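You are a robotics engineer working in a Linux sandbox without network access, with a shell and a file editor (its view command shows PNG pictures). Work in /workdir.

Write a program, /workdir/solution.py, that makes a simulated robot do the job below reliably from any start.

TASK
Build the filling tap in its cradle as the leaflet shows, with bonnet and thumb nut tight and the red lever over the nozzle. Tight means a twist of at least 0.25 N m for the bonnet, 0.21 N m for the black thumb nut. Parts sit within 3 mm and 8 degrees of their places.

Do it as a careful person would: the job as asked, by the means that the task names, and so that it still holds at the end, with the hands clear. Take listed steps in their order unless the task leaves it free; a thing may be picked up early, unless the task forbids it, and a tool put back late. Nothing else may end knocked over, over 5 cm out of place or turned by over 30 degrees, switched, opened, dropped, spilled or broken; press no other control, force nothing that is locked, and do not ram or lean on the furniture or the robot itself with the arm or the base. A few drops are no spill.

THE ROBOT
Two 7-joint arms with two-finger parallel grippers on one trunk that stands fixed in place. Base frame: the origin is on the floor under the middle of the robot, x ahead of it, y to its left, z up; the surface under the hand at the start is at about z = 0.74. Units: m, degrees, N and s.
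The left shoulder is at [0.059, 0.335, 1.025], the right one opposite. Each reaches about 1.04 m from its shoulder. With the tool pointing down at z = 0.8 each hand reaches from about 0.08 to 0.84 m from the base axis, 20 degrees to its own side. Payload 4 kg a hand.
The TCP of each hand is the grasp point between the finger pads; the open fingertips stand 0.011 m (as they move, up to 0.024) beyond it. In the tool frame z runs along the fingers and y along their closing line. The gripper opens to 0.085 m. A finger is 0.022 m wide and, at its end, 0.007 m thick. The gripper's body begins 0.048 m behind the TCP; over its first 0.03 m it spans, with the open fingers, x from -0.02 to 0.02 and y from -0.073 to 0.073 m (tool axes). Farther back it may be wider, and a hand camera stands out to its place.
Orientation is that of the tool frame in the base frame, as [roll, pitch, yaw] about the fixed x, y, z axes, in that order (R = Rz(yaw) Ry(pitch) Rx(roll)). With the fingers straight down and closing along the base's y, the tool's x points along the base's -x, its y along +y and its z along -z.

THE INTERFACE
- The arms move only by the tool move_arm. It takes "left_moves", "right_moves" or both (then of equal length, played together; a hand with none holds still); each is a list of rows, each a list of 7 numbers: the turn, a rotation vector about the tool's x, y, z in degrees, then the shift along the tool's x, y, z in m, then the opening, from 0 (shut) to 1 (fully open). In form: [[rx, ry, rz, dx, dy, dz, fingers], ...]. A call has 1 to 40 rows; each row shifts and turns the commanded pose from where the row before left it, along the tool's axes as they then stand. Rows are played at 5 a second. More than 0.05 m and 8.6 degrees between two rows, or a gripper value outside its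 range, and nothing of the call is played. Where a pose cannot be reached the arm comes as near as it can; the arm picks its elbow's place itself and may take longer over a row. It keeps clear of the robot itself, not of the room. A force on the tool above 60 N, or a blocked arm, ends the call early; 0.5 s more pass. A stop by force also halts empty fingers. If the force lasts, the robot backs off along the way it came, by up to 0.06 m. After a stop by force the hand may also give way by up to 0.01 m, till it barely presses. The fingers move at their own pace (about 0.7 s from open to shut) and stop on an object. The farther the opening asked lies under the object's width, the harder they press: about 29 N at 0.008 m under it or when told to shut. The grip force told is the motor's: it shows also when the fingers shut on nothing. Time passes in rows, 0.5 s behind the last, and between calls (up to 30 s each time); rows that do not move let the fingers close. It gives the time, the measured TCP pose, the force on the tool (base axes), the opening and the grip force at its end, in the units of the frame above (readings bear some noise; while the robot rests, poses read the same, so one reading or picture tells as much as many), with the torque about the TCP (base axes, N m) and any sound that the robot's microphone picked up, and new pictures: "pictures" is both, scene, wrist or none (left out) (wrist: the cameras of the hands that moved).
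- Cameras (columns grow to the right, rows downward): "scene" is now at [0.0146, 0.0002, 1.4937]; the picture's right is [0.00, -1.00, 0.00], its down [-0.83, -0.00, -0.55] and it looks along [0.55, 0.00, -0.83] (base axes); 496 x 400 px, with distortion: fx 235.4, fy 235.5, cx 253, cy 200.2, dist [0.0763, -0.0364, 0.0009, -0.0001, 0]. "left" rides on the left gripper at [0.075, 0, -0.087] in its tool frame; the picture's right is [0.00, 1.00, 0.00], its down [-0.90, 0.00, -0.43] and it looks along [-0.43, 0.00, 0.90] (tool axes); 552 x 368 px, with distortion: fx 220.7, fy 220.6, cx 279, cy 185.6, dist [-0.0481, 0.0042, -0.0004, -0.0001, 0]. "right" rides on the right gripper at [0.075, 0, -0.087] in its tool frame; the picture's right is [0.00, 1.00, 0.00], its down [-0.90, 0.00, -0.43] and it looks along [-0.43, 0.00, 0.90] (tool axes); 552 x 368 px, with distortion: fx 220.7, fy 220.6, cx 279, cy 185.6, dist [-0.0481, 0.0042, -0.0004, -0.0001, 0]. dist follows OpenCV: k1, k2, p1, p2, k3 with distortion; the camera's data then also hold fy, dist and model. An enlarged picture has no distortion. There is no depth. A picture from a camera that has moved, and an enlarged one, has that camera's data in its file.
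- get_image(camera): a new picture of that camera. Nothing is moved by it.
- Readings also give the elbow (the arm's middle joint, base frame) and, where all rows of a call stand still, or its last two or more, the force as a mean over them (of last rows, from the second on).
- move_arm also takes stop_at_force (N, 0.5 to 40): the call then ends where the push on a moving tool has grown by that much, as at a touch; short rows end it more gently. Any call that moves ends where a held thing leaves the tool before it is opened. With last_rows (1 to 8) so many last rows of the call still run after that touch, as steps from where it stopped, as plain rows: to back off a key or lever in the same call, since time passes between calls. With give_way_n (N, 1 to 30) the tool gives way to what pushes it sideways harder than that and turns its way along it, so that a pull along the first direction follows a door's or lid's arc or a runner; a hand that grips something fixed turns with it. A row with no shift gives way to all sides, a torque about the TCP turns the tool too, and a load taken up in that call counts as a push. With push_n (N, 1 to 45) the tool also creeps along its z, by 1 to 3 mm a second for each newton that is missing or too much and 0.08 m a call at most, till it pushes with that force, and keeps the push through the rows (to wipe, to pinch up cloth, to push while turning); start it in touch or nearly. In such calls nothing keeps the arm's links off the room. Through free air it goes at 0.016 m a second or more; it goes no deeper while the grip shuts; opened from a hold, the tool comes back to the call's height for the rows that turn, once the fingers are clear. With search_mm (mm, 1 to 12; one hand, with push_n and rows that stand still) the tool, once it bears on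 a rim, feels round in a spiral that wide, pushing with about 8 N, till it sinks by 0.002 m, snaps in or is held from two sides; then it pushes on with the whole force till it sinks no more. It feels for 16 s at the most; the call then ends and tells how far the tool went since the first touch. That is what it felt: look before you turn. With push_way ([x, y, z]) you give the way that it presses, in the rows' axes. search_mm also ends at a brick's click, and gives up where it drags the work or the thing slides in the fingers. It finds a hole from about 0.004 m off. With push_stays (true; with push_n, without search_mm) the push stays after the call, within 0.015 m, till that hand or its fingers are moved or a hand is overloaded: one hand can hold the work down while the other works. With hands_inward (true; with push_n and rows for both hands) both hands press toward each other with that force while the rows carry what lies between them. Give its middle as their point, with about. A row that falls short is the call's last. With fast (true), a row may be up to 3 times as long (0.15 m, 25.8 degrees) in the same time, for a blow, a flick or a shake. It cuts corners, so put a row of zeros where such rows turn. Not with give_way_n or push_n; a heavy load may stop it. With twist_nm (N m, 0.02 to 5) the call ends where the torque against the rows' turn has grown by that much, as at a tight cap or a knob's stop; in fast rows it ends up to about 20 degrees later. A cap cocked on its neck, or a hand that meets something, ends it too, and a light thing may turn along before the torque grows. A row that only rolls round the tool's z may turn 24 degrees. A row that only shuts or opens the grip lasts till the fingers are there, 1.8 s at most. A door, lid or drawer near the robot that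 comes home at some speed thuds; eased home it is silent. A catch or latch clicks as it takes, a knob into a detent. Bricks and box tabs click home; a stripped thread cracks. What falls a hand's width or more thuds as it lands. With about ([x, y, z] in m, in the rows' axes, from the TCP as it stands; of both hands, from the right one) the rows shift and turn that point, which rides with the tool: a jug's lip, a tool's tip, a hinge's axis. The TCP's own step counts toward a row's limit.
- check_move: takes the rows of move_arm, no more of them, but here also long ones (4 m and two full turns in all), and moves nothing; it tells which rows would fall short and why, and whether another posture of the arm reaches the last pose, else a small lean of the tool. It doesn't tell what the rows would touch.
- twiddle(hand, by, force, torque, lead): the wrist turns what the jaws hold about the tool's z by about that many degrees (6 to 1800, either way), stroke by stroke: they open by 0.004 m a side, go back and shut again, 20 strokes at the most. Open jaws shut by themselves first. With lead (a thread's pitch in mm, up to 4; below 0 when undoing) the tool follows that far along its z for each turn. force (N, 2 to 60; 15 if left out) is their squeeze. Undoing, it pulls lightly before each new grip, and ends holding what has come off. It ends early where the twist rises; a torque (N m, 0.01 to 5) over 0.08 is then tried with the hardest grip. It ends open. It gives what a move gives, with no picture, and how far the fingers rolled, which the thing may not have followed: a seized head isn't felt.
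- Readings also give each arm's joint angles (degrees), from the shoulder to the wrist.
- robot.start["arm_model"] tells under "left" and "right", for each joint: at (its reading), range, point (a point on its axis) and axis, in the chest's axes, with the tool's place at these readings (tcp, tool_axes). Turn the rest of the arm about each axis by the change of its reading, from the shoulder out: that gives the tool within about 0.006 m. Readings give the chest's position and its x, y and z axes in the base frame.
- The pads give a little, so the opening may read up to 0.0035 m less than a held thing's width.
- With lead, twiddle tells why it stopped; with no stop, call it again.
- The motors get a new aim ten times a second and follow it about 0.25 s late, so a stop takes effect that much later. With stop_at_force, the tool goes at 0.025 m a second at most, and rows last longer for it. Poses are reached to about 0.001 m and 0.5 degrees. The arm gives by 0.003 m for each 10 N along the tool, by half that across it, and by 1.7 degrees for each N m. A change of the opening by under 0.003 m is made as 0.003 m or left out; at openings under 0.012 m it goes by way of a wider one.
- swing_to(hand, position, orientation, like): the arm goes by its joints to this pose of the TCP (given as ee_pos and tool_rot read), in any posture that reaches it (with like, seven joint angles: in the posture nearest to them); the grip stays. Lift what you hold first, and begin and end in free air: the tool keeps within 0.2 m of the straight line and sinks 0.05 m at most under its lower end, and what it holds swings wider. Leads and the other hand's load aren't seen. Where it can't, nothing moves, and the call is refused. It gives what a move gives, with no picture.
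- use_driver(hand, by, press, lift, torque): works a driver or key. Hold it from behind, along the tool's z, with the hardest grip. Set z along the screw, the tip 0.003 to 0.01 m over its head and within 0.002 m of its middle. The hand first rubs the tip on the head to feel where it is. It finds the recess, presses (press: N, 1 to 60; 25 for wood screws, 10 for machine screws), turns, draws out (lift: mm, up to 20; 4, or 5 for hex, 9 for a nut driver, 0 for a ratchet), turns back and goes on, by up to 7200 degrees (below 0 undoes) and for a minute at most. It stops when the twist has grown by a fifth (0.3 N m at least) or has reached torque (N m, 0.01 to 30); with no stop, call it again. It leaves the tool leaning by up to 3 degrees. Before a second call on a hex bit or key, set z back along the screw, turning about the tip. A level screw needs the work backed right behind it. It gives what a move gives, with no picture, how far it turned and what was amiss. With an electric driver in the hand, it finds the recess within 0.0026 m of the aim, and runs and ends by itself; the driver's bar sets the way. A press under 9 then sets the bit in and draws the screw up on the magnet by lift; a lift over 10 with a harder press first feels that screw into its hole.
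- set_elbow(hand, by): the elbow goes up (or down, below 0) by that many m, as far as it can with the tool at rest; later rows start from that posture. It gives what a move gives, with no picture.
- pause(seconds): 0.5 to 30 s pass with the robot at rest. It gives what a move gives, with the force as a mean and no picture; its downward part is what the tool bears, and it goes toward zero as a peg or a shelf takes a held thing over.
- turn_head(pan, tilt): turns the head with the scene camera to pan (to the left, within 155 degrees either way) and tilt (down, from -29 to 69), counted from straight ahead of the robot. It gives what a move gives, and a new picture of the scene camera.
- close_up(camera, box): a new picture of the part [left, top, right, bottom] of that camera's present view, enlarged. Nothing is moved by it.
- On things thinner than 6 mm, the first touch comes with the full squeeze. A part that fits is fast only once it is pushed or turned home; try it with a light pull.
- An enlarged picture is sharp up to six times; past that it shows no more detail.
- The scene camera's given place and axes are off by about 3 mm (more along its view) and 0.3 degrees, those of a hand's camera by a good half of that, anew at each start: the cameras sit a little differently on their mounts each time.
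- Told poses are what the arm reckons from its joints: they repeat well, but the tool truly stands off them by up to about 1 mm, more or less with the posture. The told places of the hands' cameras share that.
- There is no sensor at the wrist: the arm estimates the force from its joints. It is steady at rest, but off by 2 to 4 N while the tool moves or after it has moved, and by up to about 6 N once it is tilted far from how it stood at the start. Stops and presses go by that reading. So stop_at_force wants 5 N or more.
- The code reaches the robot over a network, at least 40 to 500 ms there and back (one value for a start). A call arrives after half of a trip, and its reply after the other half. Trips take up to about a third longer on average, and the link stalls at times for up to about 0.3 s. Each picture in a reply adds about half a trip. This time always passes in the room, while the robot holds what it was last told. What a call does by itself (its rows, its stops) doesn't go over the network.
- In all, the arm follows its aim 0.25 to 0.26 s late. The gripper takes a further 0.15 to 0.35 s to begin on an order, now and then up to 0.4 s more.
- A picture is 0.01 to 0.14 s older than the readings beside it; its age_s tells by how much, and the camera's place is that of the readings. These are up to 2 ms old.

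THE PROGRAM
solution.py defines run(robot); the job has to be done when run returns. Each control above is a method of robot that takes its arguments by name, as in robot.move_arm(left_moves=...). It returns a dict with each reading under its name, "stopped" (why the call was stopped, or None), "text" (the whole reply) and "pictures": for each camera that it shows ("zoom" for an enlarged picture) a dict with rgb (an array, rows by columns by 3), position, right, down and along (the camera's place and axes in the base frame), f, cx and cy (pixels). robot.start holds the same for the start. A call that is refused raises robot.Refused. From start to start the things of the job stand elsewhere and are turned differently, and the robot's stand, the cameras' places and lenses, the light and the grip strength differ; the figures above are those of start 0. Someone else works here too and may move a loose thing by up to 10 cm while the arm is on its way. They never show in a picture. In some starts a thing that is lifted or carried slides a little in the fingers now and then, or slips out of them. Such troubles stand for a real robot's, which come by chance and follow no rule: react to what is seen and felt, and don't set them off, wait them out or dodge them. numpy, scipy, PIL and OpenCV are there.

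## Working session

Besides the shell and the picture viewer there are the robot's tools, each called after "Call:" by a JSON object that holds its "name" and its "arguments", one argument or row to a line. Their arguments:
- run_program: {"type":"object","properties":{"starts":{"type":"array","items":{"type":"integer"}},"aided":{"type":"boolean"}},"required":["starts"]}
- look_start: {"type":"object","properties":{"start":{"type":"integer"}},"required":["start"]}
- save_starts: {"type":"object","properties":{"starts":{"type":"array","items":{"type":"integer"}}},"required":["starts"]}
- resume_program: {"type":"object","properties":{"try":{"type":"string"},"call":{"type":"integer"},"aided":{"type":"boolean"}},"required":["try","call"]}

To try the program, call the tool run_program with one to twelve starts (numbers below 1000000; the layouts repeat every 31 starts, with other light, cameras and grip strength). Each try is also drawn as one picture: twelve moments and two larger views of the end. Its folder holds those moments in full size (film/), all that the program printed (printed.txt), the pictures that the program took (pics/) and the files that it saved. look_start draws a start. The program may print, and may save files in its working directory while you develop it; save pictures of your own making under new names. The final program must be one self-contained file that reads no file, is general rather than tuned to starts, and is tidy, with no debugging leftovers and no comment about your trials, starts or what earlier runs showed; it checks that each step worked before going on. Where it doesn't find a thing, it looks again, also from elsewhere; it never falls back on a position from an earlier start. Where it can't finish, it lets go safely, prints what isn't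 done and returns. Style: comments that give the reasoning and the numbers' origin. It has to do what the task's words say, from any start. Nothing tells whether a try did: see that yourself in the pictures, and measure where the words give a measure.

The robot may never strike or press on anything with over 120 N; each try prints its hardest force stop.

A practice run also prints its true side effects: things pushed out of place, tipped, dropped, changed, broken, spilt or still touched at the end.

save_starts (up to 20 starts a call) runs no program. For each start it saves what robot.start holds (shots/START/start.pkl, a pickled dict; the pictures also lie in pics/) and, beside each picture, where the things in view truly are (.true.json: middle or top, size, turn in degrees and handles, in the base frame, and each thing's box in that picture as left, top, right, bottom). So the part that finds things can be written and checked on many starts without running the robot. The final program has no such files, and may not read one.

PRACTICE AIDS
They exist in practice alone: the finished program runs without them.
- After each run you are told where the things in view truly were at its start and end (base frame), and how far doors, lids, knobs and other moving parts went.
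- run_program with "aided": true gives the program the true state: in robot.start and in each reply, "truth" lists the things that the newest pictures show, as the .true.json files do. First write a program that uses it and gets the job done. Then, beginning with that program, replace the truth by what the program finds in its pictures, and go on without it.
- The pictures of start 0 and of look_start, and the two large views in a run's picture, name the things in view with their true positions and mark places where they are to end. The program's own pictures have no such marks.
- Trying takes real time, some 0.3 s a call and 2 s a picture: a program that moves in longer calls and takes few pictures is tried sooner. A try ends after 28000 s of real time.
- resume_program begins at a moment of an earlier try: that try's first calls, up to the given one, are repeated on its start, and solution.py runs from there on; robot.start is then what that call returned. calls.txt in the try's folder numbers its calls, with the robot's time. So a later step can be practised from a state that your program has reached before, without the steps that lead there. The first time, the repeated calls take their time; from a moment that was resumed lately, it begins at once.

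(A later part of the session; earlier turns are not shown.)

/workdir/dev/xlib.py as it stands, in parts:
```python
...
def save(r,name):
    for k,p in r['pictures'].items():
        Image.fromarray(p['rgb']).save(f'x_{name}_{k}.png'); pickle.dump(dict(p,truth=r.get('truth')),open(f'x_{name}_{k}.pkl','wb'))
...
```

```bash
cd /workdir && sed -n 421,830p src/5_job.py
```

```text
        and the one of the part's look-alike poses that this grip is meant for."""
        lifted = part.points(raised(where, np.arange(2., 40, 2)))
        if any(body(lifted).min() < 0 for body in self.bodies(self.loose(), but=part)):
            raise Blocked("it lies under something else")
        stance, around = part.stance, self.solids(but=part)
        hands = stance.grips if place.stance is stance else stance.steep_grips
        if self.floor(where[None, :3, 3], part) < RACK:
            around.append(placed(RESTS, self.site))
            if part is self.washer:     # the pads ride up onto it unless their whole end, or a corner, is on the floor
                leans = 180 - tilt_of(hands)
                hands = hands[(leans < 1) | (leans > 20)]
        # If it lies on the tap, that is its ground, so the fingers' last 5 mm need not be clear. If it leans on
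        # something, it is taken where they can get 3 mm deeper: else the ground stops one finger above it.
        rest = inv(self.site) @ where @ inv(stance.rest)
        last = 5 if rest[2, 3] > 25 else -3 if tilt_of(rest) > 5 else 0
        takes = raised(where, last) @ stance.turns[:, None, None] @ hands
        leaves = place.frame @ place.goals[:, None] @ hands
        arm, (take, *_) = self.plan([(takes, around), (leaves, place.solids), (raised(takes, 25), []),
                                     (raised(leaves, place.rise), [])], stance.width + SPARE_GAP)
        turn = (takes == take).all((3, 4)).any((1, 2)).argmax()
        return arm, raised(take, -last), where @ stance.turns[turn]

    def fetch(self, part, place_for):
        """Picks a part up. Gives the arm, and the place for it as things stand by then."""
        try:
            arm, take, _ = self.plan_carry(part, part.where, place_for(part))
            roll = arm.roll(take)
        except Blocked:     # a close look may yet tell otherwise
            arm, roll = self.nearest(part.where[:3, 3]), 0
        self.inspect(part, self.use(arm), roll)
        place = place_for(part)
        arm, take, part.where = self.plan_carry(part, part.where, place)
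        try:
            self.reach_down(self.use(arm), take, part.stance.width + SPARE_GAP)
            self.grasp(arm, part.stance.width)
        except Trouble:
            part.doubt()
            raise
        # The closing pads centre the part and square it up; along them it stays where it lay.
        arm.load, arm.held = part, inv(take) @ part.where
        arm.held[[0, 2], 3] = (inv(arm.pose) @ part.where)[[0, 2], 3]
        part.lose()
        return arm, place

    def reach_down(self, arm, goal, gap):
        self.go_over(arm, goal, gap)
        if arm.feel(goal) > 4:      # the fingers may meet the ground up to 2.5 mm early
            raise Trouble("the fingers met something on their way down")

    @staticmethod
    def grasp(arm, width):
        arm.set_fingers(0)
        if not width - GIVE < arm.gap < width + 2:
            found = arm.gap
            arm.set_fingers(max(found, width) + SPARE_GAP)
            raise Trouble(f"the fingers closed to {found:.0f} mm, not to {width:.0f} mm")

    def check_hold(self, arm):
        """Measures how the part sits in the fingers: it may have slid or swung between the pads."""
        part = arm.load
        guess = arm.pose @ arm.held
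        view = arm.look(part.points(guess), 10)
        view.screens = view.screens[:1]     # the part does not hide itself
        where, score = refit([view], part.shape, guess, (2.5, 1.2, 1, 0, 0, 0), (7, 1.5, 7, 2, 15, 2), .7,
                             arm.pose @ pose(z=fingertip(part.stance.width) - 4))
        if score < CLUTTER:
            raise Trouble("it cannot be made out in the fingers")
        arm.held = inv(arm.pose) @ (find_bore([view], where) if part.stance is self.stem.upright else where)

    def approach(self, arm, place):
        """The hand's poses with its load just over the way in, and at the goal."""
        hands = place.frame @ place.goals @ inv(arm.held)
        return self.plan([(raised(hands, place.rise), []), (hands, place.solids)], arm.gap + 5, [arm])[1]

    def sight(self, arm, landmark, frame, *spreads):
        """The frame as a look at a landmark in it shows it, and the score. A spread is a shift and a turn."""
        view = arm.look(carry(frame, landmark.points), 5, self.bodies(self.parts, but=self.stem))
        return best(fit([view], landmark, frame, (shift, shift, 0, turn, 0, 0)) for shift, turn in spreads)

    def sight_tap(self, arm):
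        """The frame that the next part has to be centred on."""
        casting, score = self.sight(arm, CASTING, self.casting, (3, 1.5), (15, 5))
        if score < FOUND:
            self.follow_board(arm)
            raise Trouble("the casting was not where it was seen before")
        self.casting = casting
        if norm(casting[:2, 3] - self.site[:2, 3]) > 3:     # more than its play: the board has been nudged
            self.site = casting
        if self.bonnet.built:       # the lever's weight draws the stem 1.5 mm aside, all that a hole can catch
            stem, score = self.sight(arm, STEM_END, casting, (3, 0))
            if score > SEEN:
                return stem
        return casting

    def bring(self, arm, place):
        """Takes the load to just over its way in, and gives the hand's pose at the goal. The load
        and its place are measured from one pose of the hand, so that the errors of arm and camera cancel."""
        hand = self.overhead(arm, self.approach(arm, place)[0])
        if place.landmark:
            marks = carry(place.frame, place.landmark.points)

            def shown(at):
                rays = View.rays(marks, (at @ arm.mount)[:3, 3])
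                return min((union(arm.screens(at))(rays) > 0).all(1).mean(), .75)

            # The hand stands aside till three quarters of the landmark show past its load.
            asides = carry(pose(yaw=yaw_of(hand)), np.array([(-25, 0, 0), (-45, 0, 0), (-15, 32, 0), (-60, 0, 0)]))
            hand = max((arm.within_reach(pose(*aside) @ hand) for aside in asides), key=shown)
        self.go_over(arm, hand)
        self.check_hold(arm)
        if place.landmark is CASTING:
            place.frame = self.sight_tap(arm)
        elif place.landmark:
            frame, score = self.sight(arm, place.landmark, place.frame, (3, 1.5))
            place.frame = frame if score > SEEN else place.frame
        above, down = self.approach(arm, place)
        self.go_over(arm, above)
        arm.feel(above)
        return down

    def insert(self, arm, place):
        """Lowers the held part into the tap. Where it catches, a steady push with a wiggle slides it over
        a chamfer. Where that fails, it is measured afresh; only then does the hand feel round for the hole,
        since that drags the board if the part is in already. It may slide some 5 mm in the fingers on its
        way, so a firm stop that much short of the goal counts, and a little more on later tries."""
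        for short, feel_round in (5.5, {}), (6.5, {"search_mm": 2}), (8, {"search_mm": 3}):
            down = self.bring(arm, place)
            if arm.feel(down) < 1.2:
                return
            wiggle = [[*turn * arm.pose[2, :3], 0, 0, 0] for turn in (0, 0, 0, 2, 2, -2, -2, -2, -2, 2, 2, 0)]
            for rows, options in (wiggle, {}), (wiggle, {}), ([STILL] * 3, feel_round):
                arm.push(rows, 10, **options)
                arm.ease(10)
                drift = arm.pose[:2, 3] - down[:2, 3]
                if norm(drift) > 4.5:       # it has slid off beside the way in
                    break
                if arm.feel(pose(*drift) @ down) < short:
                    return
        raise Trouble("it does not go in")

    def set_aside(self, part, place_for):
        """Puts a part where there is room round it."""
        arm, place = self.fetch(part, place_for)
        down = self.bring(arm, place)
        arm.feel(raised(down, -3))      # far enough for it to touch down, whatever the errors
        arm.release(12)
        drop = part.stance.drop if place.stance is part.upright else 0
        part.where, part.stance = raised(down @ arm.held, -drop), place.stance

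    def drag(self, part):
        """Slides a part that no hand can grip into the open, under the shut fingertips. The gasket may have
        dropped round the stem and onto the rim; then it is slid to the middle, to drop in."""
        room = union(self.solids(but=part) + [placed(RESTS, self.site)])
        points = part.points(part.where)

        def merit(way):
            """The way has to be free by 3 mm. Then room for the hand counts, and a little, a short reach."""
            free = min(room(points[::5] + share * way).min() for share in span(0, 1, 10 / norm(way))[1:])
            hand = (part.where @ part.stance.grips[0])[:3, 3] + way
            return 10 * min(free, 3) + min(room(hand[None])[0], 70) - .4 * norm(hand - self.nearest(hand).shoulder)

        ways = np.vstack([length * pose(yaw=np.arange(0, 360, 15))[:, :3, 0] for length in (45, 90)])
        merits = np.array([merit(way) for way in ways])
        shifts = ways[merits > merits.max() - 8]
        round_stem = part is self.gasket and self.over_bowl(part.where[:3, 3])
        if round_stem:
            shifts = [np.r_[self.casting[:2, 3] - part.where[:2, 3], 0]]
        # The fingertips come down on the part's top, at a spot of its colour or at the lever's head.
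        spots = carry(part.where, part.shape.spots[::len(part.shape.spots) // 8])
        spots = np.vstack([spots, part.where[:3, 3]]) if part is self.lever else spots
        tops = [(*spot[:2], points[norm(points[:, :2] - spot[:2], axis=1) < PAD, 2].max() + 3) for spot in spots]
        hands = np.array([grips(top, 0, np.arange(0, 360, 15), np.arange(-42, 43, 14)) for top in tops])
        # This is the last resort and goes by feel, so the hand may come 3 mm nearer to things than usual.
        arm, (hand, _, end) = self.plan([(pose(*share * np.transpose(shifts))[:, None, None] @ hands,
                                          [lambda points: room(points) + 3]) for share in (0, .5, 1)], 0)
        shift = end[:3, 3] - hand[:3, 3]
        self.go_over(self.use(arm), hand, 0)
        if not 2 < arm.feel(raised(hand, -10)) < 16:        # to go on would be to drag something else
            part.doubt()
            raise Trouble("it is not to be felt where it was seen")
        arm.push([[0, 0, 0, *shift @ arm.pose[:3, :3] / 30]] * 30 + [STILL], 5)
        arm.move(raised(arm.pose, 30), step=10)
        part.where = pose(*shift) @ part.where
        part.lose()
        if round_stem:
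            part.built = True
            raise Trouble("it lay on the rim")

    def make_room(self, part):
        """Moves a part that cannot go to the tap as it lies: it is stood up, or taken to a better place first.
        If it is hemmed in, a neighbour within the 60 mm that a hand takes up beside it is set aside.
        Failing that, it is dragged clear."""
        gaps = {other: norm(other.points(other.where) - part.where[:3, 3], axis=1).min()
                for other in self.loose() if other is not part and other.where is not None}
        for other in [part] + sorted((other for other in gaps if gaps[other] < 60), key=gaps.get):
            if other.stance is not other.upright:
                choices = [self.place_aside, self.place_on_the_way]
            elif other in self.seats:       # it can stand nowhere but in its rack
                choices = []
            else:
                choices = [self.place_on_the_way if other is part else self.place_aside]
            for place_for in choices:
                if other.where is not None:
                    try:
                        return self.set_aside(other, place_for)
                    except Blocked:
                        self.recover()
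        if part.where is not None:
            self.drag(part)

    def over_bowl(self, point):
        """What was lost there may well be in the tap; a look at that will tell."""
        return point is not None and bool(norm(point[:2] - self.casting[:2, 3]) < 20)

    def take_for_tap(self, part):
        for _ in range(4):
            self.survey([part])
            if part.where is None:
                part.built = self.over_bowl(part.last)
                raise Trouble("it is not to be seen")
            if part.stance is part.upright:
                with suppress(Blocked):
                    return self.fetch(part, self.place_in_tap)
            self.make_room(part)
        raise Blocked("no hand can get at it")

    def put_in(self, part):
        arm, place = self.take_for_tap(part)
        self.insert(arm, place)
        arm.release(5)      # no more, to leave the gasket's inner finger clear of the stem
        part.built = True

    def put_down(self, arm):
        """Lowers the load onto a free spot just as it hangs, to be taken afresh."""
        hangs = arm.pose @ arm.held
        hands = (self.site @ self.free_spots(arm.load, arm.load.upright, hangs[:3, 3])
                 @ inv(pose(*hangs[:3, 3], yaw_of(hangs))) @ arm.pose)
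        hand = hands[arm.strain(raised(hands, 60)).argmin()]
        self.go_over(arm, hand)
        arm.feel(raised(hand, -self.height(arm, hand) - 3))
        arm.release(12)

    def recover(self):
        """Frees the hand after a trouble."""
        arm = self.active
        if arm and arm.load:
            part = arm.load
            if not arm.has_lost_load():
                with suppress(Trouble):
                    self.put_down(arm)
            part.last, arm.load = (arm.pose @ arm.held)[:3, 3], None
            part.built = self.over_bowl(part.last)
        if arm and arm.opening == 0:
            arm.set_fingers(arm.gap + SPARE_GAP)

    # Work on the tap

    def look_at_tap(self, part):
        """The pose of a part in the tap, in the casting's frame."""
        arm, home = self.active, self.casting @ part.home @ pose(*part.sag)
        now = arm.roll(arm.pose)
        if part in self.seats:      # it shows best from across the bowl
            across = wrap(bearing(self.casting[:3, 3] - home[:3, 3]) - arm.outward(home[:3, 3]))
            rolls = sorted((across - 45, across + 45), key=lambda roll: abs(roll - now))
        else:
            rolls = now - np.copysign([0, 100], now)
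        views = self.two_looks(arm, part, part.points(home), rolls, 60)
        turn = 30 if part.lead and part.upright.period else part.upright.play      # a hexagon may stand any way
        part.where, score = refit(views, part.shape, home, (2, 2, 1, turn, 2, 2), (5, 5, 12, turn, 12, 12), 1.5)
        coloured = np.mean([view.coloured(part.shape, part.where) for view in views])
        sunk = part.shape.colour in GREY and part.where[2, 3] < home[2, 3] - 4      # onto the steel below its place
        if score < part.sure or coloured < .2 or sunk:
            part.built = False
            part.lose()
            raise Trouble("it is not in the tap")
        return inv(self.casting) @ part.where

    def over_bonnet(self, part):
        return self.parts.index(part) > self.parts.index(self.bonnet)

    def press(self, part, level, high_side):
        """Presses a part with the fingertips, one of them on its high side. True if it goes down to the level."""
        spins = high_side + grid((90, 270), (-25, 0, 25)).sum(1) if part.straddle else (90, 270)
        # A seat is pressed a little inward of its middle, to miss the ledge beside its slot.
        hands = self.casting @ grips((.75 * part.home[0, 3], 0, level + part.top), part.straddle, spins)
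        arm, (hand,) = self.plan([(hands, self.round_tap())], part.straddle, [self.active])
        self.go_over(arm, hand, part.straddle)
        # A ring that hangs high on the stem has to be slid to the middle before it can go down.
        hangs = arm.feel(hand) > 8 and self.over_bonnet(part)
        arm.push([STILL] * 8, 14, **{"search_mm": 5} if hangs else {})
        down = arm.pose[2, 3] < hand[2, 3] + 1
        arm.move(raised(arm.pose, 30), step=10)     # leaving it may pass for a loss and stop this: no matter
        return down

    def settle(self, part):
        """Makes sure that a part which was let go lies down and level, or on its thread's start."""
        level = (part.home @ pose(*part.sag))[2, 3] + (part.drop if part.lead else 0)
        felt_down = 0
        for look in range(4):
            try:
                sits = self.look_at_tap(part)
            except Trouble:
                if look or not self.over_bonnet(part):
                    raise
                sits, part.built = pose(z=STEM_TOP + 5), True     # it may hang cocked on the stem's end
            if sits[2, 3] < level + 2 and tilt_of(sits) < part.lean or felt_down == 2:
                return
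            felt_down += self.press(part, level, bearing(-sits[:3, 2]))
        raise Trouble("it does not go down")

    def screw(self, part):
        """Turns a part clockwise till it is tight: by half turns till a rising twist ends one, and then
        by short steps, since the hand backs off after such a stop. The torque reading has an offset of
        its own, so the twist is taken as the torque that goes when the fingers open."""
        arm, width = self.active, part.upright.width
        # Under 68 mm, the joints of the open fingers would sweep the stop pin.
        tips = np.r_[part.where[:2, 3], self.casting[2, 3] + max(part.home[2, 3] + part.top - 9.5, 68)]
        outward, heading = arm.outward(tips), yaw_of(part.where) + 30
        short_steps = over_mark = 0
        for stroke in range(int(2 * part.drop / part.lead) + 20):
            roll = 120 - (120 + outward - heading) % 60      # as far back as the wrist likes, on two flats
            start = arm.within_reach(grips(tips, width, [outward + roll], [0])[0])
            if stroke:
                arm.move(start)
            else:
                self.reach_down(arm, start, width + 12)
            self.grasp(arm, width)
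            if short_steps:
                short_steps -= 1
                arm.play(rolling(part.pace, 2.5) + [STILL])
            else:
                arm.push(rolling(180, part.pace), 6, twist_nm=.33)      # a lower limit is within the noise
                short_steps = 3 if arm.stopped else 0
                arm.ease(6)
            loaded, heading = arm.twist, yaw_of(arm.pose)
            arm.set_fingers(width + 12)
            # The twist reads up to 0.1 N m off. A weak grip slips on the nut's knurl before it has that
            # margin, so three readings over the mark count too.
            twist = loaded - arm.twist
            over_mark += twist > part.tight
            if twist > part.tight + .1 or over_mark == 3:
                break
        else:
            raise Trouble("it turns on and on without getting tight")
        if self.look_at_tap(part)[2, 3] > part.home[2, 3] + 2.5:
            raise Trouble("it is stiff before it is down")

    def line_up(self, hands, width):
        """Turns the stem by closing the fingers on its square, or on the lever, in one of these poses."""
        arm, (hand,) = self.plan([(self.casting @ hands, self.round_tap())], width + 16)
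        self.reach_down(self.use(arm), hand, width + 16)
        self.grasp(arm, width)
        arm.set_fingers(width + 16)

    def fit_part(self, part):
        if not part.built:
            if part is self.lever:      # the bonnet may have turned the stem a little
                aims = self.stem.home @ pose(yaw=yaw_of(part.home)) @ self.stem.ways
                self.line_up(aims[:, None] @ self.stem.upright.grips, self.stem.upright.width)
            self.put_in(part)
        if part.lead or not self.active:    # turning needs an upright hand, so the arm with the shorter way does it
            self.use(self.nearest(self.casting[:3, 3]))
        self.settle(part)
        if part.lead:
            self.screw(part)

    def set_lever(self):
        """Tightening the nut drives the lever against its stop, and the stem 8 degrees further by the play
        of its square. Both are turned back till the lever is 1.6 degrees past the nozzle's line: that leaves
        the stem 6.5 degrees off its place and the middle of the lever 1.8 mm, where 8 and 3 are allowed."""
        self.line_up(pose(z=self.lever.home[2, 3], yaw=1.6) @ grips((80, 0, 1.5), 16.2, (0, 180)), 16.2)
        if abs(yaw_of(self.look_at_tap(self.lever))) > 5:
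            raise Trouble("it is not over the nozzle")

    def persist(self, name, step, *arguments):
        """Tries a step till it works."""
        for _ in range(TRIES):
            try:
                return step(*arguments)
            except (Trouble, self.robot.Refused) as trouble:
                print(f"The {name}: {trouble}.")
                self.recover()
        raise Trouble(f"the {name} is not as it should be")

    def work(self):
        for arm in self.arms:
            arm.swing(self.parked(arm))
        self.site = self.find_board()
        for arm in self.arms:
            self.persist(f"{arm.side} hand's sighting of the casting", self.calibrate, arm)
        self.persist("search for the parts", self.survey, self.parts)
        for part in self.parts:
            self.persist(part.name, self.fit_part, part)
        self.persist(self.lever.name, self.set_lever)


def run(robot):
    job = Job(robot)
    try:
        job.work()
        print("The tap is built.")
    except (Trouble, robot.Refused) as trouble:
        missing = ", ".join(part.name for part in job.parts if not part.built) or "none"
        print(f"The tap is not finished: {trouble}. Parts that are not in it: {missing}.")
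    with suppress(Trouble, robot.Refused):
        job.recover()
        job.use(None)
```

Call:
{"name": "look_start", "arguments": {
  "start": 27
}}

```text
clock: 0.0
left_ee_pos: [0.4257, 0.1746, 1.0828]
left_tool_rot: [180.0, 0.0, -180.0]
left_force: [0.0, 0.0, 0.0]
left_moment: [0.0, 0.0, 0.0]
left_finger_gap: 0.0852
left_grip_force: 0.0
left_joint angles: [-3.5, 14.8, -34.8, 85.4, 8.4, 82.4, 148.5]
left_elbow: [0.1628, 0.343, 1.433]
right_ee_pos: [0.4293, -0.1646, 1.0921]
right_tool_rot: [-180.0, 0.1, -179.8]
right_force: [0.0, 0.0, 0.0]
right_moment: [0.0, 0.0, 0.0]
right_finger_gap: 0.0852
right_grip_force: 0.1
right_joint angles: [-8.4, 17.5, -44.9, 82.5, 12.4, 84.9, 144.0]
right_elbow: [0.1799, -0.355, 1.427]
chest position: [0.0001, 0.0001, 1.0247]
chest axes: [[1.0, 0.0004, 0.0], [-0.0004, 1.0, 0.0], [0.0, 0.0, 1.0]]
head pan, tilt: [4.5, 53.2]
pictures: runs/048_start27/pics/000_scene.png, runs/048_start27/pics/000_right.png, runs/048_start27/pics/000_left.png
```

```bash
cd /workdir && ls runs/047_start27/pics | grep png | tr '\n' ' '; echo; wc -l runs/047_start27/calls.txt; sed -n 400,470p runs/047_start27/calls.txt | cut -c1-200; cat dev/mont.py; cat dev/vt.py
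```

```text
000_left.png 000_right.png 000_scene.png 005_scene.png 006_zoom.png 007_zoom.png 010_zoom.png 012_zoom.png 015_zoom.png 024_zoom.png 027_zoom.png 029_zoom.png 038_zoom.png 039_zoom.png 040_zoom.png 043_zoom.png 045_zoom.png 046_zoom.png 054_zoom.png 055_zoom.png 064_zoom.png 067_zoom.png 069_zoom.png 071_zoom.png 073_zoom.png 080_zoom.png 081_zoom.png 090_zoom.png 092_zoom.png 094_zoom.png 097_zoom.png 098_zoom.png 105_zoom.png 106_zoom.png 114_zoom.png 117_zoom.png 119_zoom.png 121_zoom.png 122_zoom.png 130_zoom.png 131_zoom.png 138_zoom.png 141_zoom.png 150_zoom.png 152_zoom.png 155_zoom.png 158_zoom.png 159_zoom.png 166_zoom.png 167_zoom.png 174_zoom.png 177_zoom.png 243_zoom.png 245_zoom.png 247_zoom.png 249_zoom.png 250_zoom.png 259_zoom.png 261_zoom.png 263_zoom.png 264_zoom.png 271_zoom.png 273_zoom.png 276_zoom.png 277_zoom.png 283_zoom.png 284_zoom.png 285_zoom.png 294_zoom.png 296_zoom.png 298_zoom.png 300_zoom.png 301_zoom.png 307_zoom.png 308_zoom.png 309_zoom.png 317_zoom.png 319_zoom.png 326_zoom.png 328_zoom.png 329_zoom.png 336_zoom.png 337_zoom.png 338_zoom.png 355_zoom.png 356_zoom.png 357_zoom.png 374_zoom.png 375_zoom.png 376_zoom.png 392_zoom.png 394_zoom.png 402_zoom.png 404_zoom.png 406_zoom.png 408_zoom.png 409_zoom.png 415_zoom.png 416_zoom.png 417_zoom.png 425_zoom.png 427_zoom.png 430_zoom.png 432_zoom.png 434_zoom.png 435_zoom.png 449_zoom.png 451_zoom.png 453_zoom.png 455_scene.png 456_zoom.png 457_zoom.png 459_zoom.png 461_zoom.png 463_zoom.png 464_zoom.png 477_zoom.png 479_zoom.png 481_zoom.png 484_scene.png 485_zoom.png 486_zoom.png 488_zoom.png 490_zoom.png 492_zoom.png 494_scene.png 495_zoom.png 496_zoom.png 498_zoom.png 500_zoom.png 502_zoom.png 503_zoom.png 505_zoom.png 507_zoom.png 508_zoom.png 519_zoom.png 521_zoom.png 523_zoom.png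 524_zoom.png 545_zoom.png 548_zoom.png 550_zoom.png 552_zoom.png 553_zoom.png 554_zoom.png 555_zoom.png 556_zoom.png 557_zoom.png 558_zoom.png 560_zoom.png 562_zoom.png 564_zoom.png 566_scene.png 567_zoom.png 568_zoom.png 570_zoom.png 572_zoom.png 574_zoom.png 575_zoom.png 577_zoom.png 579_zoom.png 580_zoom.png 586_zoom.png 588_zoom.png 589_zoom.png 590_zoom.png 591_zoom.png 592_zoom.png 593_zoom.png 594_zoom.png 596_zoom.png 598_zoom.png 601_zoom.png 602_zoom.png 616_zoom.png 619_zoom.png 621_zoom.png 622_zoom.png 624_zoom.png 626_zoom.png 629_scene.png 630_zoom.png 631_zoom.png 633_zoom.png 639_zoom.png 643_zoom.png 649_scene.png 650_zoom.png 651_zoom.png 654_zoom.png 656_zoom.png 658_zoom.png 660_scene.png 661_zoom.png 662_zoom.png 
609 runs/047_start27/calls.txt
400 900.8 s close_up
401 904.1 s move_arm
402 904.4 s close_up
403 907.6 s move_arm
404 907.9 s close_up
405 911.3 s move_arm
406 912.6 s turn_head
407 913.0 s close_up
408 913.5 s close_up
409 916.6 s move_arm
410 916.9 s close_up
411 919.8 s move_arm
412 920.1 s close_up
413 923.2 s move_arm
414 923.5 s close_up
415 924.5 s close_up
416 927.2 s move_arm
417 929.5 s move_arm
418 930.9 s move_arm
419 937.0 s move_arm
420 938.8 s move_arm
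421 940.6 s move_arm
422 942.8 s move_arm
423 944.4 s move_arm
424 946.6 s move_arm
425 948.8 s move_arm
426 951.0 s move_arm
427 952.2 s move_arm
428 952.5 s close_up
429 955.9 s move_arm
430 956.2 s close_up
431 959.4 s move_arm
432 959.7 s close_up
433 963.4 s move_arm
434 964.7 s turn_head
435 965.2 s close_up
436 965.7 s close_up
437 969.0 s move_arm
438 969.3 s close_up
439 972.4 s move_arm
440 972.7 s close_up
441 975.8 s move_arm
442 976.1 s close_up
443 979.4 s move_arm
444 980.7 s turn_head
445 981.2 s close_up
446 981.7 s close_up
447 984.7 s move_arm
448 985.0 s close_up
449 988.6 s move_arm
450 989.0 s close_up
451 992.2 s move_arm
452 992.5 s close_up
453 993.4 s close_up
454 997.9 s move_arm
455 998.2 s close_up
456 1001.4 s move_arm
457 1001.7 s close_up
458 1002.7 s close_up
459 1006.1 s move_arm
460 1010.9 s move_arm
461 1017.1 s move_arm
462 1018.3 s move_arm
463 1025.3 s move_arm
464 1027.1 s move_arm
465 1029.6 s move_arm
466 1034.2 s move_arm
467 1036.4 s move_arm
468 1036.7 s close_up
469 1041.7 s move_arm
470 1042.0 s close_up
import sys,glob
from PIL import Image,ImageDraw
cols=int(sys.argv[1]);fs=[]
for a in sys.argv[2:]: fs+=sorted(glob.glob(a))
ims=[Image.open(f) for f in fs]
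w=max(i.width for i in ims);h=max(i.height for i in ims)
m=Image.new('RGB',(w*cols,h*((len(ims)+cols-1)//cols)))
for k,(i,f) in enumerate(zip(ims,fs)):
    m.paste(i,(w*(k%cols),h*(k//cols)));ImageDraw.Draw(m).text((w*(k%cols)+3,h*(k//cols)+3),f.split('/')[-1],fill=(255,255,0))
m.save('/tmp/m.png');print(m.size)
import sys,pickle,glob,time,re
from PIL import Image,ImageDraw
exec(''.join(open(f).read() for f in sorted(glob.glob('/workdir/src/[1-4]*.py'))))
np.set_printoptions(precision=2,suppress=True,linewidth=200)
def load(g='runs/*/gather.pkl'): return {f.split('/')[1][4:]:pickle.load(open(f,'rb')) for f in sorted(glob.glob(g))}
def view(d,err=None):
    if d['tool'] is None: return View(d['pic'],0 if err is None else err)
    f=union([block(*r) for r in hand_boxes(d['gap'])[:8]])
    return View(d['pic'],0 if err is None else d['tool'][:3,:3]@err,[placed(f,d['tool'])])
def draw(v,items,txt='',k=1):
    im=Image.fromarray(v.rgb.astype(np.uint8)).resize(tuple(v.size*k),Image.BICUBIC);D=ImageDraw.Draw(im)
    for sh,w in items:
        e=v.outline(sh,w)
        if not len(e): continue
        a=v.agreement(e,w[None],1.5)[0]
        for p,s in zip((v.pixels(carry(w,e[:,:3]))+.5)*k-.5,a): D.ellipse([p[0]-.6,p[1]-.6,p[0]+.6,p[1]+.6],fill=(0,255,255) if s>.3 else (255,0,255))
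    D.text((3,3),txt,fill=(255,255,0));return im
def mont(ims,cols,f='/tmp/m.png'):
    w=max(i.width for i in ims);h=max(i.height for i in ims);m=Image.new('RGB',(w*cols,h*((len(ims)+cols-1)//cols)))
    for k,i in enumerate(ims): m.paste(i,(w*(k%cols),h*(k//cols)))
    m.save(f)
def ortho(v,frame,xs,ys,res=.15,step=10):
    a=np.arange(xs[0],xs[1],res);b=np.arange(ys[1],ys[0],-res);X,Y=np.meshgrid(a,b)
    P=carry(frame,np.stack([X,Y,0*X],-1));im=Image.fromarray(np.clip(v.sample(v.rgb,v.pixels(P))*1.4,0,255).astype(np.uint8));D=ImageDraw.Draw(im,'RGBA')
    for x in np.arange(np.ceil(xs[0]/step)*step,xs[1],step): D.line([(x-xs[0])/res,0,(x-xs[0])/res,im.height],fill=(255,255,0,70));D.text(((x-xs[0])/res+2,2),'%d'%x,fill=(255,255,0))
    for y in np.arange(np.ceil(ys[0]/step)*step,ys[1],step): D.line([0,(ys[1]-y)/res,im.width,(ys[1]-y)/res],fill=(255,255,0,70));D.text((2,(ys[1]-y)/res),'%d'%y,fill=(255,255,0))
    return im
```

View /workdir/runs/048_start27/pics/000_scene.png

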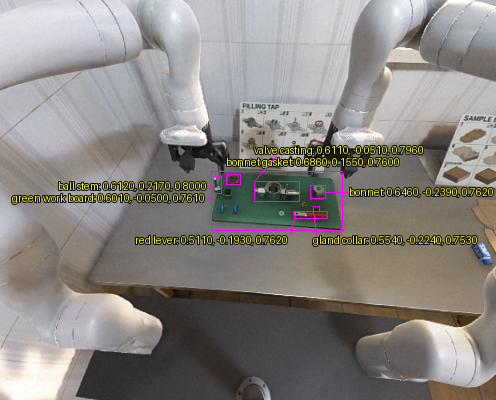

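```bash
cd /workdir/runs/047_start27/pics && python3 /workdir/dev/mont.py 3 038_zoom.png 039_zoom.png 040_zoom.png 432_zoom.png 434_zoom.png 435_zoom.png 449_zoom.png 451_zoom.png 453_zoom.png 459_zoom.png 461_zoom.png 463_zoom.png
```

```text
(1656, 1576)
```

View /tmp/m.png

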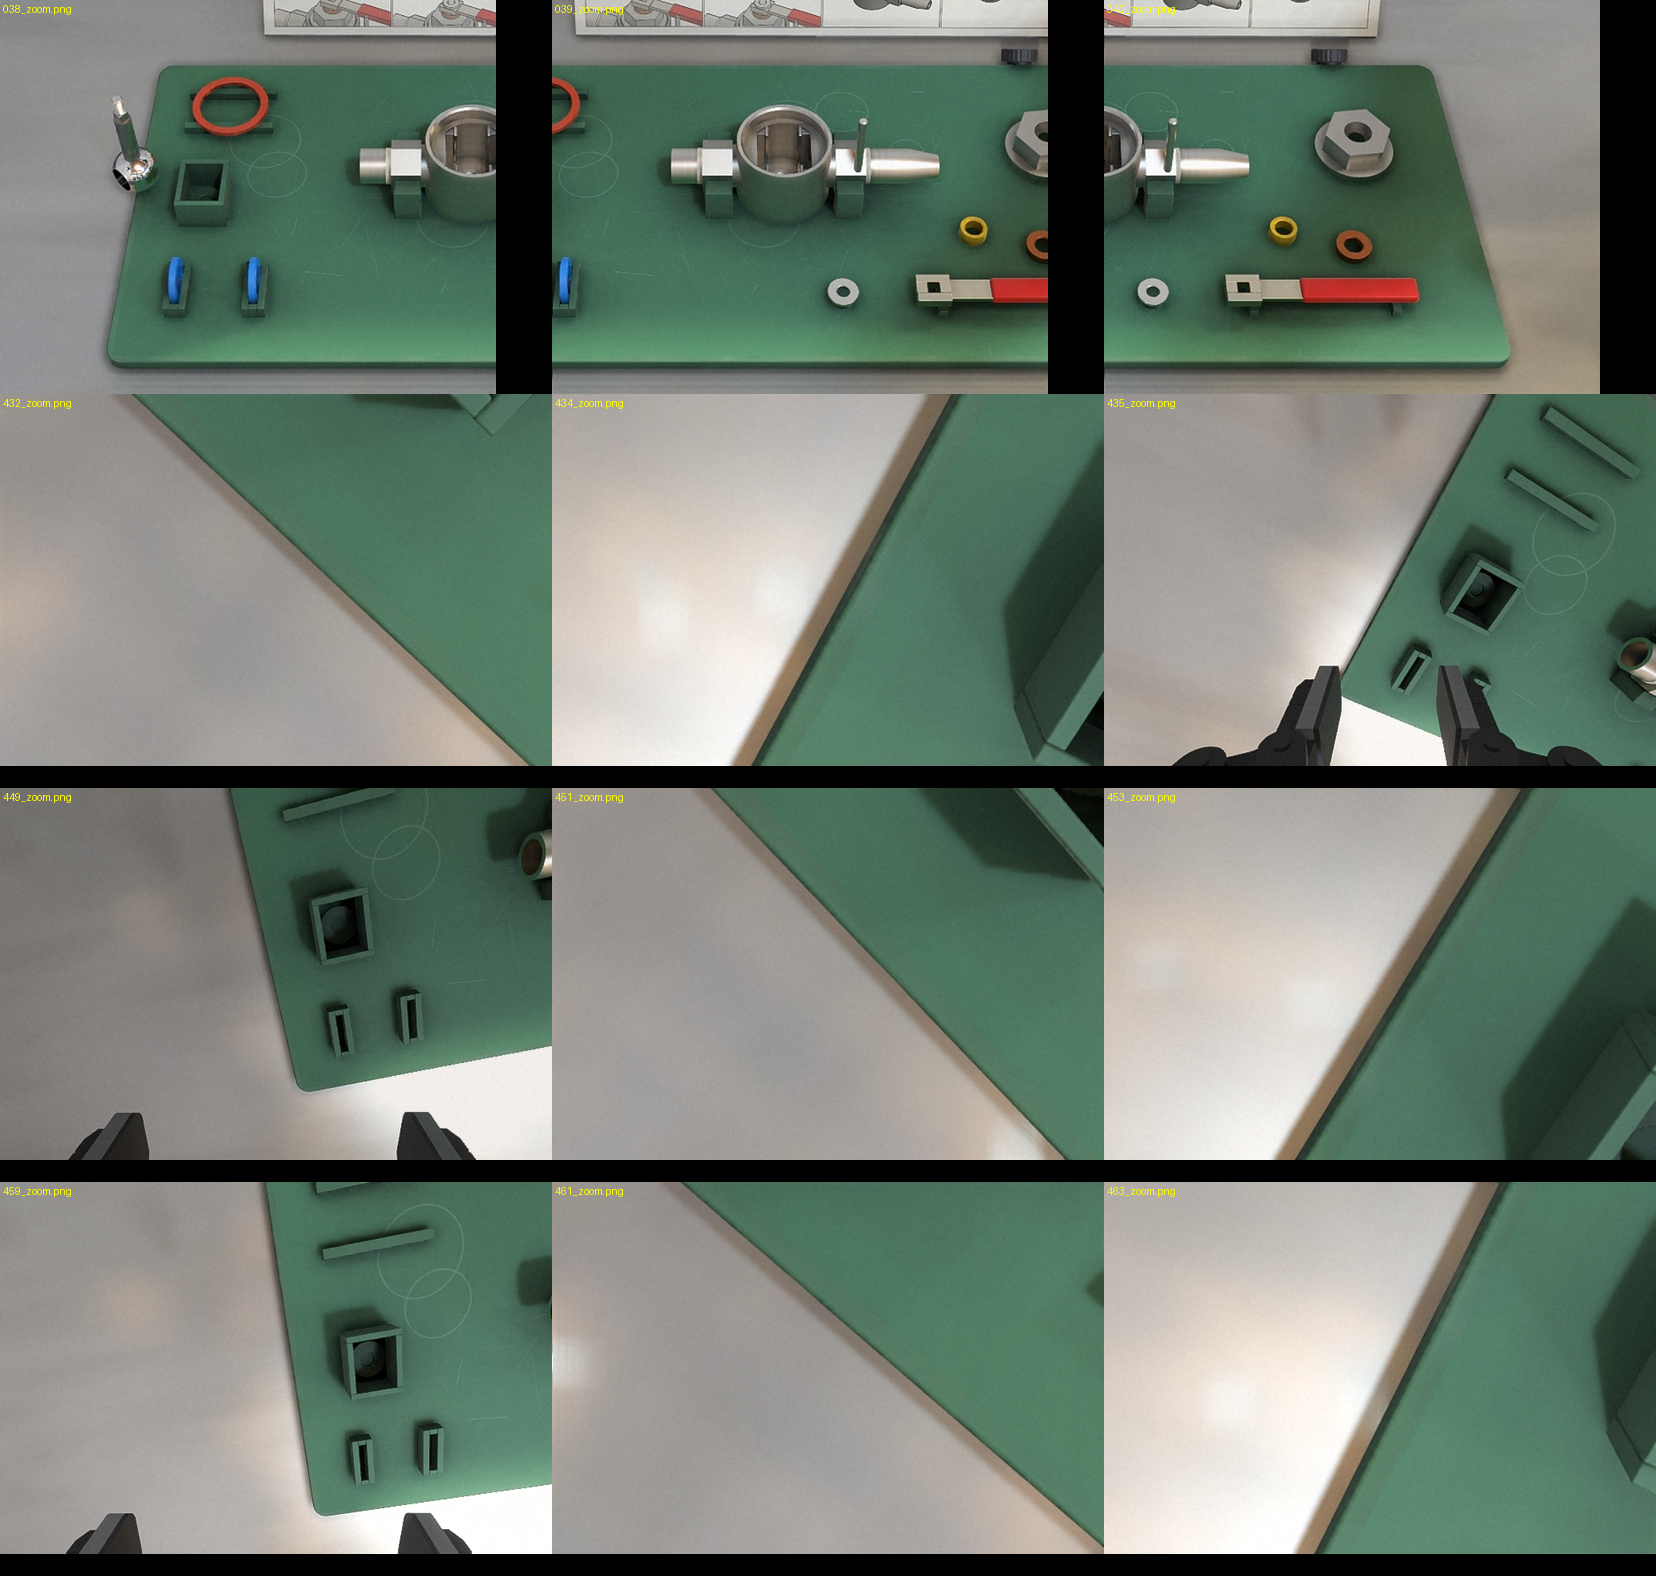

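```bash
cd /workdir/runs/047_start27/pics && python3 - <<'E'
import glob
from PIL import Image,ImageDraw
fs=[f for f in sorted(glob.glob('*_zoom.png')) if int(f[:3])>=477]
print(len(fs))
w,h=276,200;cols=7
m=Image.new('RGB',(w*cols,h*((len(fs)+cols-1)//cols)))
for k,f in enumerate(fs):
    i=Image.open(f);i=i.resize((i.width//2,i.height//2));m.paste(i,(w*(k%cols),h*(k//cols)));ImageDraw.Draw(m).text((w*(k%cols)+3,h*(k//cols)+3),f[:3],fill=(255,255,0))
m.save('/tmp/m.png');print(m.size)
E
```

```text
73
(1932, 2200)
```

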